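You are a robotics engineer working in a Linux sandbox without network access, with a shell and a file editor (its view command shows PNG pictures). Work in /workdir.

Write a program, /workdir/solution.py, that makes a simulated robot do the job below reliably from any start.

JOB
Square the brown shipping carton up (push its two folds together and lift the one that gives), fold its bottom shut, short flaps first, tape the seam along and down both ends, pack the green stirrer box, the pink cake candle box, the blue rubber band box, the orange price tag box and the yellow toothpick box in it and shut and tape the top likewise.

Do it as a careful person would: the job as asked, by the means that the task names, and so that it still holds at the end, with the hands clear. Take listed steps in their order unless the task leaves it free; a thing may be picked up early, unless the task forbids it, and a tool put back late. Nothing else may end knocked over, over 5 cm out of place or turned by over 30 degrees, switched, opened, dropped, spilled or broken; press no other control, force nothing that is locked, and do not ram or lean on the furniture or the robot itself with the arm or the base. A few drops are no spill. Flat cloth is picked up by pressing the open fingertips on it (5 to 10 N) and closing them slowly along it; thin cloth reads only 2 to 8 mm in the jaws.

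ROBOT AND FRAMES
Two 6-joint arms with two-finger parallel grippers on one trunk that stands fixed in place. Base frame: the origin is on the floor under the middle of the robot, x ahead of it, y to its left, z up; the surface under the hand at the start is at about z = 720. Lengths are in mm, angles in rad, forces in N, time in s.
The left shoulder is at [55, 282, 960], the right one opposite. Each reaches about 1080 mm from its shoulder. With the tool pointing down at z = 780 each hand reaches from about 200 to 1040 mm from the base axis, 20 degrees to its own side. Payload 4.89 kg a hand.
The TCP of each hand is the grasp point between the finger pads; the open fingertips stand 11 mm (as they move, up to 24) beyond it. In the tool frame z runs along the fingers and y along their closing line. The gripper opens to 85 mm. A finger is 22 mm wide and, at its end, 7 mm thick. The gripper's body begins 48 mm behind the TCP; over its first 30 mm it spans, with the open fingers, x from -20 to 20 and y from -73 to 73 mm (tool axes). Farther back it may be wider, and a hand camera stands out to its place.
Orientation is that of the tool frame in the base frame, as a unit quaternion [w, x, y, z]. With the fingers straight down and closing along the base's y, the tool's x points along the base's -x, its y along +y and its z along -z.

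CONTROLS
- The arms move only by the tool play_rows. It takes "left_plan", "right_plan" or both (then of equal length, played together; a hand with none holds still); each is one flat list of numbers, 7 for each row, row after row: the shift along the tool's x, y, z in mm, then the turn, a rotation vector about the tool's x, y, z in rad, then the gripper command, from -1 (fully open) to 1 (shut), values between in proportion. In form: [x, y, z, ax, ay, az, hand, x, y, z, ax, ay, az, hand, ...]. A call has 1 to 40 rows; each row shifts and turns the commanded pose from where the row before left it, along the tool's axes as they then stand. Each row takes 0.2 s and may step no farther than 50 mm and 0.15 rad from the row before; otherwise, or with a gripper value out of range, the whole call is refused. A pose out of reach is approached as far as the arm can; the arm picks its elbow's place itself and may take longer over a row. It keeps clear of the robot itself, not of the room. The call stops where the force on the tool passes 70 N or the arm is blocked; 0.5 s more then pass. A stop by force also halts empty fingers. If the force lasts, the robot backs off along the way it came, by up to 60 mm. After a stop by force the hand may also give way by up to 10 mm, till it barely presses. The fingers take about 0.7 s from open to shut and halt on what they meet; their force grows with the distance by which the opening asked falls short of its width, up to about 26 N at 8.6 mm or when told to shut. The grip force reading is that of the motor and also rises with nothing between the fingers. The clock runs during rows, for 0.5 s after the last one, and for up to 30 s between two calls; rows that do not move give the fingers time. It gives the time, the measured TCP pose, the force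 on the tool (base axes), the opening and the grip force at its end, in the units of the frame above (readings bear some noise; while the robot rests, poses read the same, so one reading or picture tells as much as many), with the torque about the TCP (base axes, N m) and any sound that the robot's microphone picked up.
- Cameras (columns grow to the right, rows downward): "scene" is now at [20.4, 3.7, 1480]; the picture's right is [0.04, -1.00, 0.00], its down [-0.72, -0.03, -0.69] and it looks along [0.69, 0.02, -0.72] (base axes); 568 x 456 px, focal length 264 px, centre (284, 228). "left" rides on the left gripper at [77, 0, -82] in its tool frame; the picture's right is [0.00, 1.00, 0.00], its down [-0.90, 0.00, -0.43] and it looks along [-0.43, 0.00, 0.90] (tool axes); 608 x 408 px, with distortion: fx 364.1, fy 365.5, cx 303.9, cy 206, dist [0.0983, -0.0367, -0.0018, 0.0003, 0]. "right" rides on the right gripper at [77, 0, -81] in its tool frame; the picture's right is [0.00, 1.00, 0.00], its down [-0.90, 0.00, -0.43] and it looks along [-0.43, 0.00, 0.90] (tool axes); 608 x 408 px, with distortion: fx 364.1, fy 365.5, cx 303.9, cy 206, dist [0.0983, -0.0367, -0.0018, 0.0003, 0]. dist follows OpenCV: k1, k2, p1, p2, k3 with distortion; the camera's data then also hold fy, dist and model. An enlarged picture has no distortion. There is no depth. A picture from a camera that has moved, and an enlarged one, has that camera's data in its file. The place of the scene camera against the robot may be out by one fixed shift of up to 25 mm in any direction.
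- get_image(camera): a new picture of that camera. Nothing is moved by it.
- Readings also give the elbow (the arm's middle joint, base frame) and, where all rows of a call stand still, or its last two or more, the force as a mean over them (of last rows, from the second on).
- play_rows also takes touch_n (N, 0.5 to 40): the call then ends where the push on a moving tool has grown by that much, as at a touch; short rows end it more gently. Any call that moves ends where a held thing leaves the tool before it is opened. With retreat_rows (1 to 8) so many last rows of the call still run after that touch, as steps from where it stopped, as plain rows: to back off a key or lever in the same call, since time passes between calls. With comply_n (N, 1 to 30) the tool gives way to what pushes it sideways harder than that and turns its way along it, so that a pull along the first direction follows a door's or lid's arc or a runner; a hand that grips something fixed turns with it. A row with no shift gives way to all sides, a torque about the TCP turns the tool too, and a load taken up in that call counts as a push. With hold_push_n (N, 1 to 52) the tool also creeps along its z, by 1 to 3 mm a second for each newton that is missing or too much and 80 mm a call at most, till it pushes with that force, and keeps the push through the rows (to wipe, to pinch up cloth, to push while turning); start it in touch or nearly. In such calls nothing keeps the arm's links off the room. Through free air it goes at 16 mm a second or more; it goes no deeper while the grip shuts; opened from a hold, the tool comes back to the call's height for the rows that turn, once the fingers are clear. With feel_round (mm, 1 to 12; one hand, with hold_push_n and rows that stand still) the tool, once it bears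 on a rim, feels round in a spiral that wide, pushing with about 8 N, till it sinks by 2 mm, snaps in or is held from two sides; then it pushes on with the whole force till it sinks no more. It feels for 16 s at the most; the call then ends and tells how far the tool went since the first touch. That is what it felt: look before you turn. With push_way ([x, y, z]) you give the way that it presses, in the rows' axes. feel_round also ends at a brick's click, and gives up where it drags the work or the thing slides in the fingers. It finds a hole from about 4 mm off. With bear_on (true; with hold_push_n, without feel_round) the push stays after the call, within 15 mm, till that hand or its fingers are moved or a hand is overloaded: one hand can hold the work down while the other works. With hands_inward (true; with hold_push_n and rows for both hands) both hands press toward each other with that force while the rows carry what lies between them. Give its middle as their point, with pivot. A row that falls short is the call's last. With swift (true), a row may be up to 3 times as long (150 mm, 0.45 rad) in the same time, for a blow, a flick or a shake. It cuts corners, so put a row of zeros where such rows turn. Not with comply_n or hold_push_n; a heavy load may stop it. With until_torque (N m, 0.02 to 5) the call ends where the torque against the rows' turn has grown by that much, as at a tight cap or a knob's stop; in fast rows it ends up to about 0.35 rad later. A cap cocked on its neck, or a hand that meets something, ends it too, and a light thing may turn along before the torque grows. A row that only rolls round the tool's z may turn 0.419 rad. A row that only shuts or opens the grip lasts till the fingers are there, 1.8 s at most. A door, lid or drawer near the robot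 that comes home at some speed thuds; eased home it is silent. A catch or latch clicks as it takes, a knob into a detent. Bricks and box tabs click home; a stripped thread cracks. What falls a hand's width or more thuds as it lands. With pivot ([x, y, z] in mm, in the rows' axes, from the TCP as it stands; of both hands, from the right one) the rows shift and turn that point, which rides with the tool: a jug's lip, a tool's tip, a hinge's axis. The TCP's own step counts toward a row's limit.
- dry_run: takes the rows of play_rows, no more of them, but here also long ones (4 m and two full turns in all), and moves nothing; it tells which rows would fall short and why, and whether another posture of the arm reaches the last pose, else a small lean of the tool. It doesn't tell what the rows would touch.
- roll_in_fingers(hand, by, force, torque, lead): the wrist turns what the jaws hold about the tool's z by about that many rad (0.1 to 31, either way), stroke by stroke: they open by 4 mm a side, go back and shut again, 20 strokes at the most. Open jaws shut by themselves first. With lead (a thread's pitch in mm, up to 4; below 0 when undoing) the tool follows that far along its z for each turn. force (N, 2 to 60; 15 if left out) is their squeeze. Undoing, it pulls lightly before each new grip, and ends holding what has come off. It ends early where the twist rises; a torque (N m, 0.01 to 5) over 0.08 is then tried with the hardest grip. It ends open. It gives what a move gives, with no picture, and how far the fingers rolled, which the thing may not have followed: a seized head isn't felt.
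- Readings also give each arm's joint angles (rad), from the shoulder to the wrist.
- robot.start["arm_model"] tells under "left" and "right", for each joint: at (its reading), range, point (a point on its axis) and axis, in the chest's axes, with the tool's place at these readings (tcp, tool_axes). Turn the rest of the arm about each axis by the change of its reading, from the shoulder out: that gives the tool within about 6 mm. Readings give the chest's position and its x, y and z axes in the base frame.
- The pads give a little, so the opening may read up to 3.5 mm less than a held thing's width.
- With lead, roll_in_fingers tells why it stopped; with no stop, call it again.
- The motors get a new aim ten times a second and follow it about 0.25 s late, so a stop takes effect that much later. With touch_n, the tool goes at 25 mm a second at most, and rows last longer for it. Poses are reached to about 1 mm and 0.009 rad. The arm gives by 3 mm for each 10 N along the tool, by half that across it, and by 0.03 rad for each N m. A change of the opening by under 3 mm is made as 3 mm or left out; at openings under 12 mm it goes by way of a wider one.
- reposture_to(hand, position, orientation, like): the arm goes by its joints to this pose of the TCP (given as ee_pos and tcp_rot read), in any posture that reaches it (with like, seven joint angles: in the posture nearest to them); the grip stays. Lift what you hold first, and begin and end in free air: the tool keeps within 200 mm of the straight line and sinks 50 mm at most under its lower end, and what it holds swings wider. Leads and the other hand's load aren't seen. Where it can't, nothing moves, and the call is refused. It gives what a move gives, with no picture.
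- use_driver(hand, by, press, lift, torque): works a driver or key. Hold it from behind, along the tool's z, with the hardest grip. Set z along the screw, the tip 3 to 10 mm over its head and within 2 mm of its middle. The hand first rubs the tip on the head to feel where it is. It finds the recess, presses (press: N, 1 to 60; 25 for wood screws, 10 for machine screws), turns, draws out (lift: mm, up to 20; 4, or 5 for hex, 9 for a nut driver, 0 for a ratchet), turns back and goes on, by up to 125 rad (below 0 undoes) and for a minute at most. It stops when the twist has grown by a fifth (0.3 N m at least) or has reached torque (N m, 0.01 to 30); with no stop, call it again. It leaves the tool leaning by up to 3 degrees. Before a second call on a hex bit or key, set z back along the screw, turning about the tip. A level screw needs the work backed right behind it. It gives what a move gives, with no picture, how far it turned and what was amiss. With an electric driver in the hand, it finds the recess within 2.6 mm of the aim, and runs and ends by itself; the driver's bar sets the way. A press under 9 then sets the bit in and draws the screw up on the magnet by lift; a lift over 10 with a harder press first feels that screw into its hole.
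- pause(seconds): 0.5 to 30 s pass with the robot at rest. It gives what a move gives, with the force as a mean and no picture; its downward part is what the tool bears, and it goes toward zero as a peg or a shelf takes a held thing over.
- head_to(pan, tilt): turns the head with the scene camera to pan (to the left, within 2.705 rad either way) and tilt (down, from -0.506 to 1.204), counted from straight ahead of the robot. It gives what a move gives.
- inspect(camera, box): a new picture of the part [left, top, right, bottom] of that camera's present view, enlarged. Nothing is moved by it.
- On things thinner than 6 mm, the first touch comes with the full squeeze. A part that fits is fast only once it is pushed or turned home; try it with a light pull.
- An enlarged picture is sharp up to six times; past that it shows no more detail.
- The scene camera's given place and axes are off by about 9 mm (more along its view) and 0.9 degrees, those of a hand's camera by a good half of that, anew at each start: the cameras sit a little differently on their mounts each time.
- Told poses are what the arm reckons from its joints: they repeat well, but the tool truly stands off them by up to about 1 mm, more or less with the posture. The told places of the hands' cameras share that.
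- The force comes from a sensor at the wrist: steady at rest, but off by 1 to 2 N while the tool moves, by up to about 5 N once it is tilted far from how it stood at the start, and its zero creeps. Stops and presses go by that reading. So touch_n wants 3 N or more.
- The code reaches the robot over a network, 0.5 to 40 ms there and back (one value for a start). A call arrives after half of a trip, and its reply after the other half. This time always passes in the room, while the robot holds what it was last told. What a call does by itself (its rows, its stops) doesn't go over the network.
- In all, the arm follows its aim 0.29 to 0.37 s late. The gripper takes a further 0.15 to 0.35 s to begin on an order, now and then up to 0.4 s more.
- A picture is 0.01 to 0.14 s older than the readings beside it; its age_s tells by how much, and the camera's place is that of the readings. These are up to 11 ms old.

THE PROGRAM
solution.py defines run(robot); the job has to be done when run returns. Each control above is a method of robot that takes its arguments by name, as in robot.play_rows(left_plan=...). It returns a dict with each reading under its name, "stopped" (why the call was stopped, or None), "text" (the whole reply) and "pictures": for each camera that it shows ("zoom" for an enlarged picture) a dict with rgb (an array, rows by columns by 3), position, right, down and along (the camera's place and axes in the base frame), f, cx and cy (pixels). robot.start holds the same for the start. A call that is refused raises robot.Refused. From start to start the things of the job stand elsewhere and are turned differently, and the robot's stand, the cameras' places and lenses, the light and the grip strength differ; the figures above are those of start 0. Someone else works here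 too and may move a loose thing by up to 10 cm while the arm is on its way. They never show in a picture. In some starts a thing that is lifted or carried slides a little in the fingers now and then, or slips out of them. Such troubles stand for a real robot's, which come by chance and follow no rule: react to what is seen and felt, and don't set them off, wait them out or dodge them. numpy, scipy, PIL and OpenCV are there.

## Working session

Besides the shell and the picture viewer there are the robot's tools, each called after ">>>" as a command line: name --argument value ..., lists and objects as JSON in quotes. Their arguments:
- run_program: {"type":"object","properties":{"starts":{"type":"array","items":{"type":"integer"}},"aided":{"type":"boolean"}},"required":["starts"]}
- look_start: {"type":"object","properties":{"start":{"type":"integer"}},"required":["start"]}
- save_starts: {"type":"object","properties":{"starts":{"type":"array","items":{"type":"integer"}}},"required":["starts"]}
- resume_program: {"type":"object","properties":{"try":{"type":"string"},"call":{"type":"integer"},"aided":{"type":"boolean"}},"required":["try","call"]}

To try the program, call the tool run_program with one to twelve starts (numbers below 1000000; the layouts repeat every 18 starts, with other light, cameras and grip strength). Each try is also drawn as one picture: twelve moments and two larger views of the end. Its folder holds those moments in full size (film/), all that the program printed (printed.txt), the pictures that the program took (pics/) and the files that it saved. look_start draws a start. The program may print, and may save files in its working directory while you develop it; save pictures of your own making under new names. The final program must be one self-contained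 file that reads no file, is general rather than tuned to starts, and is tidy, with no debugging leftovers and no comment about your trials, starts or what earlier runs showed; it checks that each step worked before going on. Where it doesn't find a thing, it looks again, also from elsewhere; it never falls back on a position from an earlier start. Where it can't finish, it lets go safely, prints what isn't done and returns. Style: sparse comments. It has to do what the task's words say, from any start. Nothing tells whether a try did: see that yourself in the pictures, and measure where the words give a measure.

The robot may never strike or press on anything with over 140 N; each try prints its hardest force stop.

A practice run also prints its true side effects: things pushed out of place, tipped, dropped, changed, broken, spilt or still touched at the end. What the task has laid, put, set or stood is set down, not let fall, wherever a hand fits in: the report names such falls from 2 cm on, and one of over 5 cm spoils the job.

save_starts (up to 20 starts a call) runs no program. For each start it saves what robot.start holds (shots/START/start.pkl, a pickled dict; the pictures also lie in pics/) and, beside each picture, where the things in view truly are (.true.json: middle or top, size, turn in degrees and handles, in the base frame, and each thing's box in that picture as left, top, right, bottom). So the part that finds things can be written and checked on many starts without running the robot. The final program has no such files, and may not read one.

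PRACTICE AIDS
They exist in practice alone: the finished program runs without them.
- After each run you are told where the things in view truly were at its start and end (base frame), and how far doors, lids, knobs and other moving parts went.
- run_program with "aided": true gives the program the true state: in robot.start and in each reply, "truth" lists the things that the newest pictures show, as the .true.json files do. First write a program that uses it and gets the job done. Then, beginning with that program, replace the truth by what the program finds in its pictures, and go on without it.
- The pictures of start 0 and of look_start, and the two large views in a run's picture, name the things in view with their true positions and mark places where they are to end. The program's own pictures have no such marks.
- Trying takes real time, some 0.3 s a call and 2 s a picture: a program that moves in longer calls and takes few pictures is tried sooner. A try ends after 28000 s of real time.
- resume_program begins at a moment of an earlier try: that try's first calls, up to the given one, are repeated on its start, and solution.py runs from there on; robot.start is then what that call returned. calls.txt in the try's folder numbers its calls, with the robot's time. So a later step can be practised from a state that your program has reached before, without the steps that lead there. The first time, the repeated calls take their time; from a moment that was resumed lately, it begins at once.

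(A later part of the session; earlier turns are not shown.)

View /tmp/end.png

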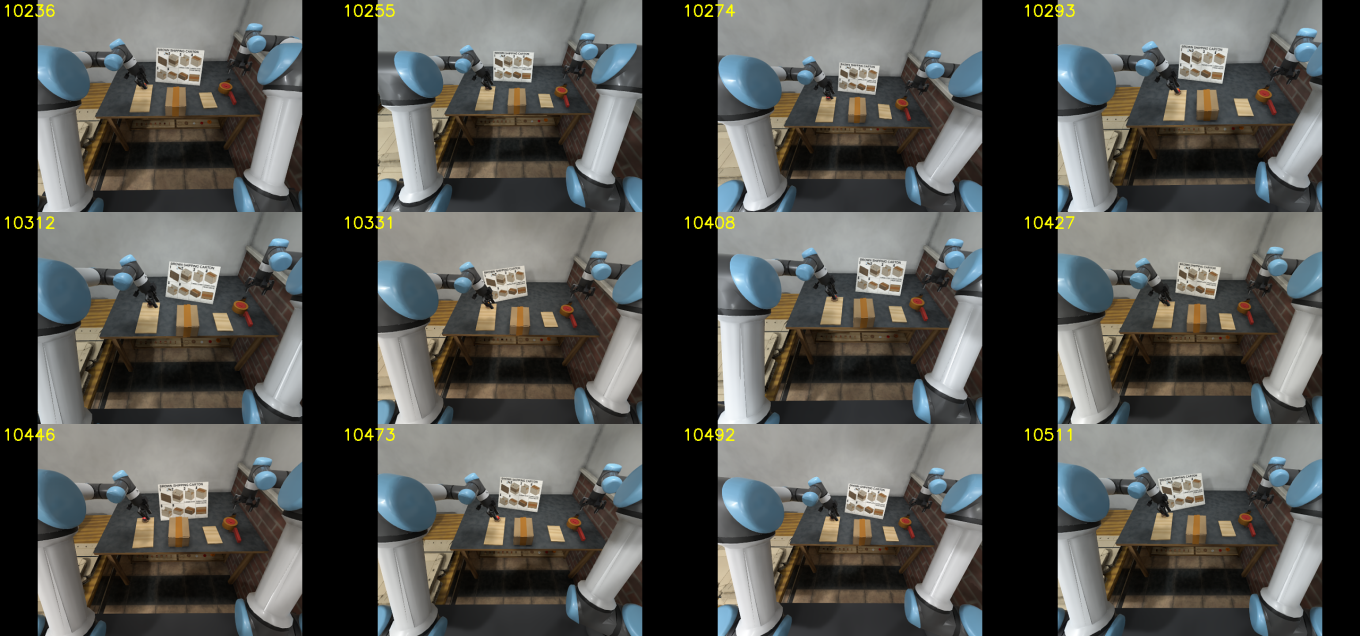

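View /tmp/far.png

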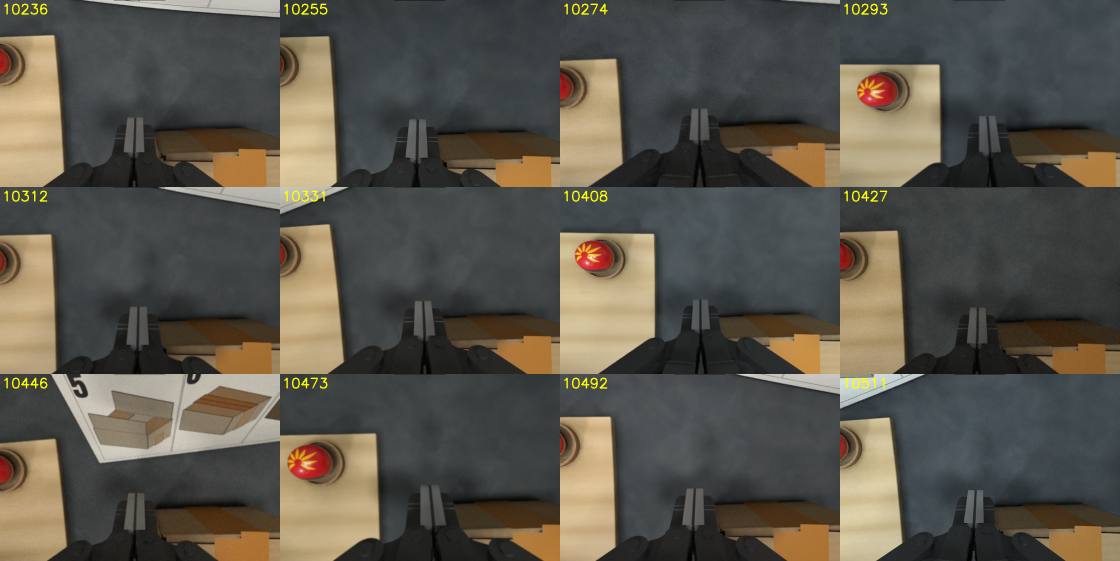

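View /tmp/inside.png

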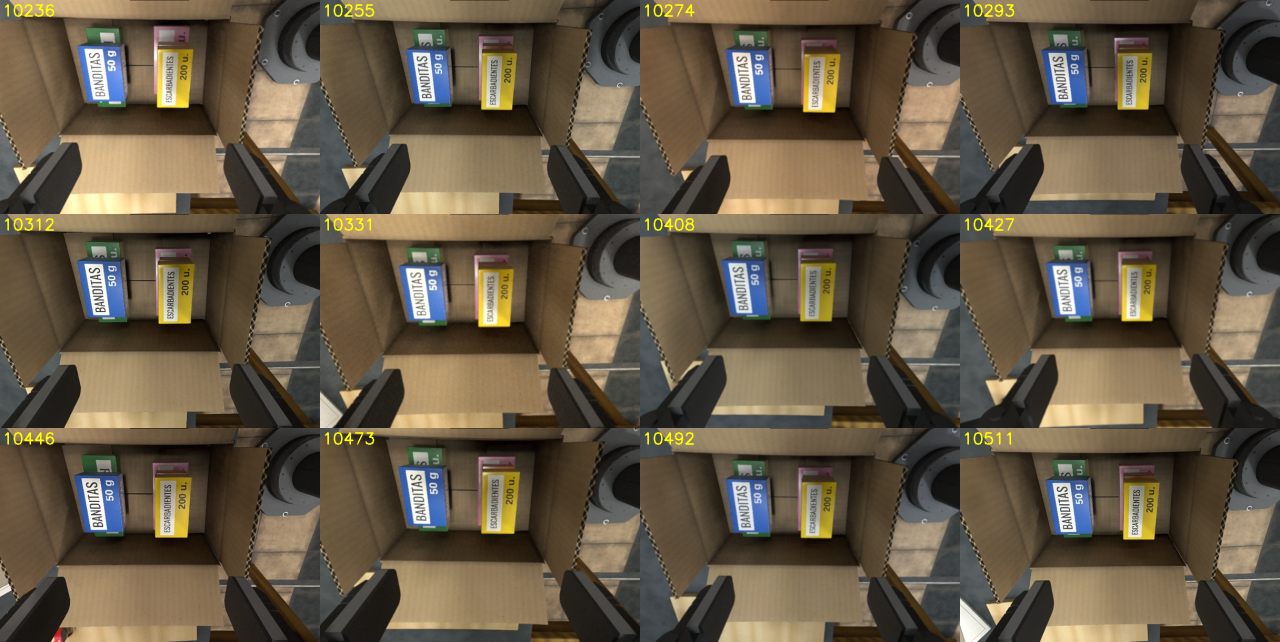

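```bash
cd /workdir && sed -n 1,560p solution.py
```

```text
"""Squares up a shipping carton, tapes its bottom, packs five boxes in it, and shuts and tapes its top.

Lengths are in mm and angles in degrees. Things are found by fitting their known shapes to the edges in the pictures.
"""
import re
from contextlib import suppress
from itertools import product

import cv2
import numpy as np
from scipy.optimize import least_squares, minimize
from scipy.spatial import ConvexHull
from scipy.spatial.transform import Rotation

HANDS = ('left', 'right')
SIDE = {'left': 1, 'right': -1}
DOWN = np.diag([-1., 1., -1.])
OPEN, SHUT = 85., 0.


class Trouble(Exception):
    pass


def V(*a):
    return np.array(a, float)


def Rx(deg):
    return Rotation.from_euler('x', deg, degrees=True).as_matrix()


def Ry(deg):
    return Rotation.from_euler('y', deg, degrees=True).as_matrix()


def Rz(deg):
    return Rotation.from_euler('z', deg, degrees=True).as_matrix()


def sin(deg):
    return np.sin(np.radians(deg))


def cos(deg):
    return np.cos(np.radians(deg))


def wrap(deg, period=180):
    return (deg + period / 2) % period - period / 2


UP, CAMERA = V(0, 0, 1), V(77, 0, -82)


def reach(gap):
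    """How far the fingertips stand beyond the TCP at this opening."""
    return 23.7 - 57.15 * (0.9936 - np.sqrt(1 - (gap / 114.3 - 0.113) ** 2))


def tip_at(point, R, gap, x=0., y=0.):
    """The pose that puts the point (x, y) of the fingertips' plane on the given point."""
    return point - R @ V(x, y, reach(gap)), R, gap


def flat_side(hand, lean=0.):
    """Fingers down, closing along x, camera outward, leaning outward."""
    return Rx(-SIDE[hand] * lean) @ Rz(-90 * SIDE[hand]) @ DOWN


def looking_at(point, R, distance):
    """The pose with these axes whose camera looks at the point."""
    return point - R @ (CAMERA + distance * V(-0.43, 0, 0.9)), R


def shifted(pose, by):
    return (pose[0] + by,) + tuple(pose[1:])


class Arms:
    """Straight-line moves of both hands. A pose is (position, axes, opening)."""

    def __init__(self, robot):
        self.robot, self.now, self.row = robot, robot.start, 0
        self.aim = {h: self.pose(h) + (min(self.gap(h), OPEN),) for h in HANDS}

    def pose(self, hand):
        w, x, y, z = self.now[hand + '_tcp_rot']
        return V(*self.now[hand + '_ee_pos']), Rotation.from_quat([x, y, z, w]).as_matrix()

    def force(self, hand):
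        return V(*self.now[hand + '_contact_force'])

    def moment(self, hand):
        return V(*self.now[hand + '_moment'])

    def gap(self, hand):
        return self.now[hand + '_finger_gap']

    def holds(self, hand):
        return self.aim[hand][2] == SHUT and self.gap(hand) > 10

    def lag(self, hand):
        return self.pose(hand)[0] - self.aim[hand][0]

    def rest(self, seconds=0.5):
        self.now = self.robot.pause(seconds=seconds)

    def plan(self, hand, path):
        (p, R, _), rows = self.aim[hand], []
        for p1, R1, gap in path:
            rows += [*R.T @ (p1 - p), *Rotation.from_matrix(R.T @ R1).as_rotvec(), 1 - 2 * gap / OPEN]
            p, R = p1, R1
        return {hand + '_plan': [round(float(v), 5) for v in rows]}

    def reaches(self, hand, way):
        return 'fall short' not in self.robot.dry_run(**self.plan(hand, [pose[:2] + (OPEN,) for pose in way]))['text']

    def play(self, paths, **options):
        """Plays one pose a row; returns why it stopped, or None."""
        count, first = len(next(iter(paths.values()))), 0
        while first < count:
            plans, last = {}, min(count, first + 40)
            for hand, path in paths.items():
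                plans.update(self.plan(hand, path[first:last]))
                self.aim[hand] = path[last - 1]
            self.now = self.robot.play_rows(**plans, **options)
            why = self.now['stopped']
            if why:
                row = re.search(r'row (\d+)', why)
                self.row = first + (int(row.group(1)) if row else 1) - 1
                for hand in HANDS:
                    gap = paths[hand][min(self.row, count - 1)][2] if hand in paths else self.aim[hand][2]
                    self.aim[hand] = self.pose(hand) + (gap,)
                return why
            first = last

    def rows(self, ways, step, turn):
        at = {h: self.aim[h] for h in ways}
        paths = {h: [] for h in ways}
        for i in range(max(map(len, ways.values()))):
            goal = {h: (tuple(w[min(i, len(w) - 1)]) + at[h][len(w[min(i, len(w) - 1)]):]) for h, w in ways.items()}
            spin = {h: Rotation.from_matrix(at[h][1].T @ goal[h][1]).as_rotvec() for h in ways}
            n = max(max(np.linalg.norm(goal[h][0] - at[h][0]) / step, np.linalg.norm(spin[h]) / turn) for h in ways)
            n = max(1, int(np.ceil(n)))
            for h in ways:
                paths[h] += [(at[h][0] + (goal[h][0] - at[h][0]) * k / n,
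                              at[h][1] @ Rotation.from_rotvec(spin[h] * k / n).as_matrix(), goal[h][2])
                             for k in range(1, n + 1)]
            at = goal
        return paths

    def move(self, left=None, right=None, step=45., turn=0.14, touch=None):
        """Goes through the poses (a short tuple keeps the rest). With touch, returns whether it touched."""
        ways = {h: w if isinstance(w, list) else [w] for h, w in zip(HANDS, (left, right)) if w is not None}
        paths, still = self.rows(ways, step, turn), {h: [self.aim[h]] for h in HANDS if h not in ways}
        for tries in range(6):
            why = self.play(paths, **({'touch_n': touch} if touch else {}))
            if not why:
                break
            if 'left the tool' in why or 'blocked' in why and not tries:
                to_go = {h: path[self.row:] or path[-1:] for h, path in paths.items()}
                for _ in range(3):  # a stop also eases the other hand, which may be holding something down
                    if not still or not self.play(self.rows(still, 4, turn)):
                        break
                paths = self.rows(to_go, *((20, 0.07) if 'blocked' in why else (48, 0.145)))
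            elif touch and 'as much as was asked' in why:
                return True
            else:
                raise Trouble(why)
        for hand in ways:
            if np.linalg.norm(self.lag(hand)) > 25:
                self.rest(1.5)
            if np.linalg.norm(self.lag(hand)) > 25:
                self.aim[hand] = self.pose(hand) + self.aim[hand][2:]
                raise Trouble('the %s hand fell short of its aim' % hand)
        return False

    def go(self, hand, way, **options):
        return self.move(**{hand: way}, **options)

    def by(self, hand, shift):
        return (self.aim[hand][0] + shift,)

    def grip(self, hand, gap):
        self.play({hand: [self.aim[hand][:2] + (gap,)]})


# ---------------------------------------------------------------- pictures

class View:
    """A picture, its camera, the correction (mm, mrad) of that camera's mount, and its white balance."""

    def __init__(self, picture, fix, gain=1.):
        self.picture, self.fix = picture, fix
        self.rgb = rgb = np.float32(picture['rgb'] / 255 * gain)
        self.lab, self.hsv = cv2.cvtColor(rgb, cv2.COLOR_RGB2Lab), cv2.cvtColor(rgb, cv2.COLOR_RGB2HSV)
        self.warmth = np.log((rgb[..., 0] + 0.015) / (rgb[..., 2] + 0.015))
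        self.size = V(*rgb.shape[1::-1])
        self.focal, self.centre = V(picture['f'], picture.get('fy', picture['f'])), V(picture['cx'], picture['cy']) - 0.5
        self.lens = V(*picture['dist']) if picture.get('dist') is not None else np.zeros(5)
        self.told = np.array([picture[k] for k in ('right', 'down', 'along')], float).T

    @property
    def eye(self):
        return self.picture['position'] + self.told @ self.fix[:3]

    @property
    def axes(self):
        return self.told @ Rotation.from_rotvec(self.fix[3:] / 1000).as_matrix()

    def project(self, points):
        x, y, z = np.moveaxis((points - self.eye) @ self.axes, -1, 0)
        x, y = x / np.maximum(z, 1), y / np.maximum(z, 1)
        k1, k2, p1, p2, k3 = self.lens
        r2 = np.minimum(x * x + y * y, 1.5)
        k = 1 + r2 * (k1 + r2 * (k2 + r2 * k3))
        bent = x * k + 2 * p1 * x * y + p2 * (r2 + 2 * x * x), y * k + p1 * (r2 + 2 * y * y) + 2 * p2 * x * y
        return np.stack(bent, -1) * self.focal + self.centre

    def rays(self, pixels):
        flat = cv2.undistortPoints(((pixels - self.centre) / self.focal).reshape(-1, 1, 2), np.eye(3), self.lens)[:, 0]
        return np.c_[flat, np.ones(len(flat))] @ self.axes.T

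    def back(self, pixels, level, axis=2):
        rays = self.rays(pixels)
        return self.eye + rays * ((level - self.eye[axis]) / rays[:, axis])[:, None]

    def inside(self, pixels, margin=2):
        return np.all((pixels > margin) & (pixels < self.size - 1 - margin), -1)

    def scale(self, point):
        """Pixels to the millimetre."""
        return self.focal[0] / ((point - self.eye) @ self.axes[:, 2])

    def mask(self, colour, glare=0.):
        hue, spread, saturation, value = COLOURS[colour]
        h, s, v = np.moveaxis(self.hsv, -1, 0)
        return np.uint8((abs(wrap(h - hue, 360)) < spread) & (s > saturation * (1 - glare)) & (v > value))

    def sample(self, image, pixels):
        grid = np.float32(pixels).reshape(len(pixels), -1, 2)
        return cv2.remap(image, grid, None, cv2.INTER_LINEAR).reshape(pixels.shape[:-1] + image.shape[2:])

    def share(self, mask, points):
        return self.sample(np.float32(mask), self.project(points)[None]).mean()

    def blobs(self, colour, z, least):
        """Pixels of each patch of this colour that covers at least so many square millimetres at height z."""
        mask = cv2.morphologyEx(self.mask(colour), cv2.MORPH_OPEN, np.ones((2, 2), np.uint8))
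        _, labels, stats, middles = cv2.connectedComponentsWithStats(cv2.dilate(mask, np.ones((5, 5), np.uint8)))
        found = []
        for i in np.argsort(-stats[:, 4]):
            if i and stats[i, 4] > 40 and self.rays(middles[i])[0, 2] < -0.1:
                pixels = np.argwhere((labels == i) & (mask > 0))[:, ::-1] - 0.5
                if len(pixels) > least * self.scale(self.back(middles[i], z)[0]) ** 2:
                    found.append(pixels)
        return found


# A shape is a list of blocks, each (middle, axes, half size).

def block(middle, axes, size):
    return middle, axes, V(*size) / 2


def corners(shape):
    signs = np.array(np.meshgrid(*[(-1, 1)] * 3)).reshape(3, -1).T
    return np.vstack([middle + (signs * half) @ axes.T for middle, axes, half in shape])


def hidden(points, eye, shape):
    covered = np.zeros(len(points), bool)
    for middle, axes, half in shape:
        start, way = np.linalg.solve(axes, (points - middle).T).T, np.linalg.solve(axes, (eye - points).T).T
        ends = (V(-1, 1)[:, None, None] * np.maximum(half - 0.3, 0) - start) / (way + 1e-9)
        covered |= np.maximum(ends.min(0).max(1), 0) < ends.max(0).min(1)
    return covered


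class Outline:
    """Points on the edges of a shape as one view shows them."""
    shows = any

    def __init__(self, view, shape, spacing=5.):
        self.view, rows = view, []
        for i, (middle, axes, half) in enumerate(shape):
            eye = np.linalg.solve(axes, view.eye - middle)
            for k in np.flatnonzero(half > 10):
                a, b = (k + 1) % 3, (k + 2) % 3
                for sa, sb in ((1, 1), (1, -1), (-1, 1), (-1, -1)):
                    facing = [s * eye[j] > half[j] for s, j in ((sa, a), (sb, b)) if half.all() or not half[j]]
                    if self.shows(facing):
                        t = np.linspace(-1, 1, int(2 * half[k] / spacing) + 2)[1:-1]
                        row = np.zeros((len(t), 5))
                        row[:, k], row[:, a], row[:, b], row[:, 3], row[:, 4] = t, sa, sb, i, k
                        rows.append(row)
        rows = np.vstack(rows)
        self.local, self.block = rows[:, :3], rows[:, 3].astype(int)
        points = self.points(shape)
        self.pixels = view.project(points)
        along = view.project(points + np.array([s[1].T for s in shape])[self.block, rows[:, 4].astype(int)]) - self.pixels
        self.across = along[:, ::-1] * V(1, -1) / (np.linalg.norm(along, axis=1, keepdims=True) + 1e-9)
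        self.across[np.sum((self.pixels - view.project(shape[0][0])) * self.across, 1) < 0] *= -1
        self.scale = view.scale(shape[0][0])
        self.keep(view.inside(self.pixels) & ~hidden(points, view.eye, shape))

    def keep(self, which):
        self.local, self.block = self.local[which], self.block[which]
        self.pixels, self.across = self.pixels[which], self.across[which]

    def points(self, shape):
        middles, axes, halves = (np.array(part)[self.block] for part in zip(*shape))
        return middles + np.einsum('nij,nj->ni', axes, self.local * halves)

    def steps(self, pixels, reach):
        """How sharply the colour changes across the edges, at half pixels to either side of these places."""
        offsets = np.arange(-reach - 1, reach + 1.1, 0.5)
        grid = pixels[:, None, None] + offsets[:, None, None] * self.across[:, None, None]
        grid = grid + V(-2, -1, 0, 1, 2)[:, None] * (self.across[:, ::-1] * V(1, -1))[:, None, None]
        return offsets[2:-2], self.contrast(grid)

    def contrast(self, grid):
        colour = self.view.sample(self.view.lab, grid).mean(2)
        return np.linalg.norm(colour[:, 4:] - colour[:, :-4], axis=2)

    def snap(self, reach):
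        """Moves the points onto the picture's edges within reach (mm) and drops those that find none."""
        self.asked = len(self.pixels)
        if not self.asked:
            return self
        reach = max(1.5, round(reach * self.scale))
        offsets, steps = self.steps(self.pixels, reach + 1)
        peaks = (steps[:, 1:-1] >= steps[:, :-2]) & (steps[:, 1:-1] > steps[:, 2:])
        worth = peaks * np.minimum(steps[:, 1:-1], 25) * np.exp(-0.5 * (offsets[1:-1] / reach) ** 2)
        best, n = worth.argmax(1) + 1, np.arange(len(steps))
        before, at, after = steps[n, best - 1], steps[n, best], steps[n, best + 1]
        shift = offsets[best] + 0.25 * (after - before) / np.maximum(2 * at - before - after, 1e-3)
        self.pixels = self.pixels + shift[:, None] * self.across
        self.keep(worth.max(1) > 3)
        return self

    def misses(self, shape):
        return np.sum((self.view.project(self.points(shape)) - self.pixels) * self.across, 1)

    def found(self, shape, within=1.2):
        return np.sum(abs(self.misses(shape)) < max(1, within * self.scale))


class Silhouette(Outline):
    """The outer edges of a wooden block: lit or shaded, it is warmer in colour than the table."""

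    def shows(self, facing):
        return sum(facing) == 1

    def contrast(self, grid):
        warmth = np.clip(self.view.sample(self.view.warmth, grid).mean(2), 0, 0.35)
        return 100 * np.maximum(warmth[:, :-4] - warmth[:, 4:] - 0.05, 0)


def search(model, x, views, span, turn, step=3.):
    """Tries the model (x, y, yaw, ...) on a grid of places and turns; returns where its edges show best."""
    x, best = V(*x), (-1, x)
    shifts = np.array(np.meshgrid(*[np.arange(-s, s + 0.1, step) for s in np.broadcast_to(span, 2)])).reshape(2, -1).T
    maps = []
    for view in views:
        soft = cv2.GaussianBlur(view.lab, (0, 0), max(0.8, 0.4 * step * view.scale(model(x)[0][0])))
        du, dv = cv2.Sobel(soft, -1, 1, 0), cv2.Sobel(soft, -1, 0, 1)
        sharp = np.array([np.linalg.norm(du * cos(t) + dv * sin(t), axis=2) for t in range(0, 180, 15)])
        maps.append(np.tanh(sharp / 20) - np.tanh(np.roll(sharp, 6, 0) / 20) / 2)
    for yaw in np.linspace(-turn, turn, int(turn / 1.5) * 2 + 1):
        trial = x + np.r_[0, 0, yaw, np.zeros(len(x) - 3)]
        shape, score = model(trial), np.zeros(len(shifts))
        for view, sharp in zip(views, maps):
            line = Outline(view, shape, 10.)
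            way = np.int32(np.round(np.degrees(np.arctan2(*line.across.T[::-1])) / 15)) % 12
            pixels = view.project(line.points(shape) + np.c_[shifts, np.zeros(len(shifts))][:, None])
            u, v = np.moveaxis(np.int32(np.clip(pixels + 0.5, 0, view.size - 1)), -1, 0)
            score += (sharp[way, v, u] * view.inside(pixels)).sum(1)
        trial[:2] += shifts[score.argmax()]
        best = max(best, (score.max(), trial), key=lambda b: b[0])
    return best[1]


def solve(misses, x, prior, spread):
    residual = lambda p: np.r_[misses(prior + p * spread), p]
    return prior + spread * least_squares(residual, (x - prior) / spread, loss='soft_l1', f_scale=0.5, max_nfev=25).x


def fit(model, x, spread, views, reaches=(4, 3, 2, 1.5), within=2.):
    """Draws the model onto the pictures' edges; returns its figures and the share of its edges that were found."""
    prior = x = V(*x)
    for reach in reaches:
        lines = [Outline(view, model(x)).snap(reach) for view in views]
        misses = lambda p: np.concatenate([line.misses(shape) for shape in [model(p)] for line in lines])
        x = solve(misses, x, prior, V(*spread))
    return x, sum(line.found(model(x), within) for line in lines) / max(20, sum(line.asked for line in lines))


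# ---------------------------------------------------------------- the things of the job

TABLE, TABLE_GREY = 720., V(0.27, 0.28, 0.29)

# The carton: half length and width to the middle of the card, which is 2 * SKIN thick.
HALF_X, HALF_Y, SKIN, FLAP = 106.75, 71.75, 1.75, 70.
SHORT_HINGE, LONG_HINGE = 47., 51.  # from the middle of the walls
OPEN_END, SHUT_END, END_WALL = LONG_HINGE + FLAP, LONG_HINGE + SKIN, HALF_X + SKIN
SHORT_FLAP, LONG_FLAP = 134., 204.

GOODS = {'green': (118, 45, 30), 'pink': (100, 50, 26), 'blue': (75, 52, 34),
         'orange': (82, 40, 28), 'yellow': (75, 42, 30)}
BOARDS, BOARD_TOP = {'left': (330, 150), 'right': (180, 110)}, TABLE + 12

# The gun's frame: x along the handle toward the roller, z up as it lies.
HANDLE, HUB, ROLLER, ROLLER_R = V(-86, -18, 0), V(37.5, 11.5, 27), V(141.5, -49, 0), 12.
GUN_MIDDLE, HANDLE_GAP = TABLE + 29, 22.
GUN_GRIP, GUN_AXES = V(-50, -18, 2), Ry(-45) @ DOWN

# hue, its spread, least saturation, least value
COLOURS = {'wood': (35, 13, 0.2, 0.35), 'rim': (30, 16, 0.35, 0.12), 'tape': (32, 9, 0.6, 0.12), 'red': (2, 12, 0.55, 0.22),
           'green': (128, 38, 0.19, 0.12), 'pink': (338, 24, 0.17, 0.2), 'blue': (221, 12, 0.3, 0.14),
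           'orange': (24, 7.5, 0.54, 0.25), 'yellow': (50, 11, 0.6, 0.18)}


class Frame:
    def __init__(self, origin, yaw, pitch=0., roll=0.):
        self.o, self.yaw, self.pitch, self.roll = V(*origin), yaw, pitch, roll
        self.R = Rotation.from_euler('ZYX', (yaw, pitch, roll), degrees=True).as_matrix()

    def __call__(self, x, y, z=0.):
        return self.o + self.R @ V(x, y, z)

    def local(self, point):
        return (point - self.o) @ self.R

    def near(self, other, distance, turn, period=180):
        return np.linalg.norm((self.o - other.o)[:2]) < distance and abs(wrap(self.yaw - other.yaw, period)) < turn


# A model makes a shape of its figures, which begin with x, y and yaw.

def board_model(hand):
    return lambda x: [block(V(x[0], x[1], (TABLE + BOARD_TOP) / 2), Rz(x[2]), (*BOARDS[hand], BOARD_TOP - TABLE))]


def flat_model(x):
    """The two upper panels of the folded carton, which gapes a little."""
    at = Frame((x[0], x[1], TABLE), x[2])
    return [block(at(0, -70, 12.5), at.R, (2 * OPEN_END, LONG_FLAP, 0)),
            block(at(0, 105, 9.7), at.R @ Rx(-2.3), (2 * (SHORT_HINGE + FLAP), SHORT_FLAP, 0))]


def lying_model(far_end):
    """The carton on an end wall, open toward the robot. Further figure: its skew."""
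    def model(x):
        axes = Rz(x[2]) @ np.array([[1, 0, 0], [0, 1, sin(x[3])], [0, 0, cos(x[3])]])
        middle = V(x[0], x[1], TABLE + END_WALL) + axes @ V((far_end - OPEN_END + 2) / 2, 0, 0)
        return [block(middle, axes, (far_end + OPEN_END - 2, 2 * (HALF_Y + SKIN), 2 * END_WALL))]
    return model


def standing_model(lower_end):
    """Further figures: its skew and, unless it is shut, the inward angles of the left and the right flap."""
    def model(x):
        o, R = V(x[0], x[1], TABLE + lower_end), Rz(x[2]) @ np.array([[1, -sin(x[3]), 0], [0, cos(x[3]), 0], [0, 0, 1]])
        low, high, width = 4 - lower_end, SHORT_HINGE + SKIN, 2 * (HALF_Y + SKIN)
        shape = [block(o + UP * (low + high) / 2, R, (2 * END_WALL, width, high - low))]
        for s, angle in zip((1, -1), x[4:]):
            flap = R @ Rx(s * angle)
            shape += [block(o + R @ V(0, s * HALF_Y, LONG_HINGE) + flap[:, 2] * FLAP / 2, flap, (LONG_FLAP, 2 * SKIN, FLAP)),
                      block(o + R @ V(s * HALF_X, 0, SHORT_HINGE + FLAP / 2), R, (2 * SKIN, SHORT_FLAP, FLAP))]
        return shape if len(x) > 4 else shape + [block(o + UP * LONG_HINGE, R, (LONG_FLAP, width, 2 * SKIN))]
    return model


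def gun_parts():
    """The corner points and the colour of each part, from the plate up, measured from the handle's middle."""
    drum = lambda radius, *zs: [(*HUB[:2] + radius * V(cos(t), sin(t)), z) for t in range(0, 360, 30) for z in zs]
    plate = [(x, y, -27) for x, y in ((-38, 26), (71, 26), (153, -46), (147, -56), (-38, -29))]
    handle = corners([block(HANDLE, np.eye(3), (135, 23, 30))])
    parts = (plate, None), (drum(36, -25), 'red'), (drum(52, -24, 24), 'tape'), (handle, 'red'), (drum(36, 26), 'red')
    return [(points - HANDLE, colour) for points, colour in parts]


def goods_model(size):
    """Further figures: z, pitch and roll."""
    return lambda x: [block(V(x[0], x[1], x[3]), Rz(x[2]) @ Ry(x[4]) @ Rx(x[5]), size)]


# ---------------------------------------------------------------- finding things

def grid(xs, ys, zs):
    return np.stack(np.meshgrid(xs, ys, zs, indexing='ij'), -1).reshape(-1, 3)


def extent(view, pixels, z):
    """Middle, yaw, length and width of a patch that lies at height z."""
    (x, y), (a, b), angle = cv2.minAreaRect(np.float32(view.back(pixels, z)[:, :2]))
    return V(x, y, z), wrap(angle + 90 * (b > a)), max(a, b), min(a, b)


class Map:
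    """The table from above, as one view shows it."""
    CELL = 4.

    def __init__(self, view, z):
        self.view = view
        xs, ys = np.arange(420, 1200, self.CELL), np.arange(-760, 560, self.CELL)
        self.places = np.dstack(np.meshgrid(xs, ys, [z], indexing='ij'))

    def cover(self, *colours):
        return self.view.sample(np.float32(np.max([self.view.mask(c) for c in colours], 0)), self.view.project(self.places))

    def beyond(self, x, size, places=None):
        offsets = (self.places[..., :2] if places is None else places) - x[:2]
        return np.max(abs(offsets @ Rz(x[2])[:2, :2]) - V(*size) / 2, -1)

    def rectangle(self, cover, size, turn):
        """The x, y and yaw of the rectangle that suits the cover best."""
        n = int(np.hypot(*size) / 2 / self.CELL) + 6
        offsets, best = np.moveaxis(np.mgrid[-n:n + 1, -n:n + 1], 0, -1) * self.CELL, (-1, None)
        for yaw in range(-turn, turn + 1, 3):
            out = self.beyond(V(0, 0, yaw), size, offsets)
            body, rim, ring = out < 0, (out < 0) & (out > -16), (out > 0) & (out < 12)
            kernel = np.float32(body / body.sum() + rim / rim.sum() - ring / ring.sum())
            score = cv2.filter2D(cover, -1, kernel, borderType=cv2.BORDER_CONSTANT)
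            if score.max() > best[0]:
                best = score.max(), V(*self.places.reshape(-1, 3)[score.argmax(), :2], yaw)
        return best[1]


class Eyes:
    """Each finder returns None where the pictures do not bear it out."""

    def __init__(self, robot, arms):
        self.robot, self.arms = robot, arms
        self.fix = {camera: np.zeros(6) for camera in ('scene',) + HANDS}
        self.gain, self.seen_boards = {}, None
        robot.head_to(pan=0., tilt=0.8)
        arms.rest()
        self.whole = self.view('scene', robot.get_image(camera='scene'))

    def view(self, camera, reply):
        """A camera's first picture sets its white balance, by the grey of the table."""
        picture, = reply['pictures'].values()
        if camera not in self.gain:
            raw = View(picture, self.fix[camera])
            pixels = raw.project(grid(range(660, 1000, 8), range(-560, 340, 8), [TABLE]))
            colours = raw.sample(raw.rgb, pixels[raw.inside(pixels)][None])[0]
            grey = (colours.min(1) > 0.7 * colours.max(1)) & (colours.max(1) < 0.55)
            self.gain[camera] = TABLE_GREY / np.median(colours[grey], 0) if grey.sum() > 100 else 1.
        return View(picture, self.fix[camera], self.gain[camera])

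    def forget(self):
        for fix in self.fix.values():
            fix[:] = 0

    def hands(self, *hands):
        self.arms.rest()
        return [self.view(h, self.robot.get_image(camera=h)) for h in hands]
```

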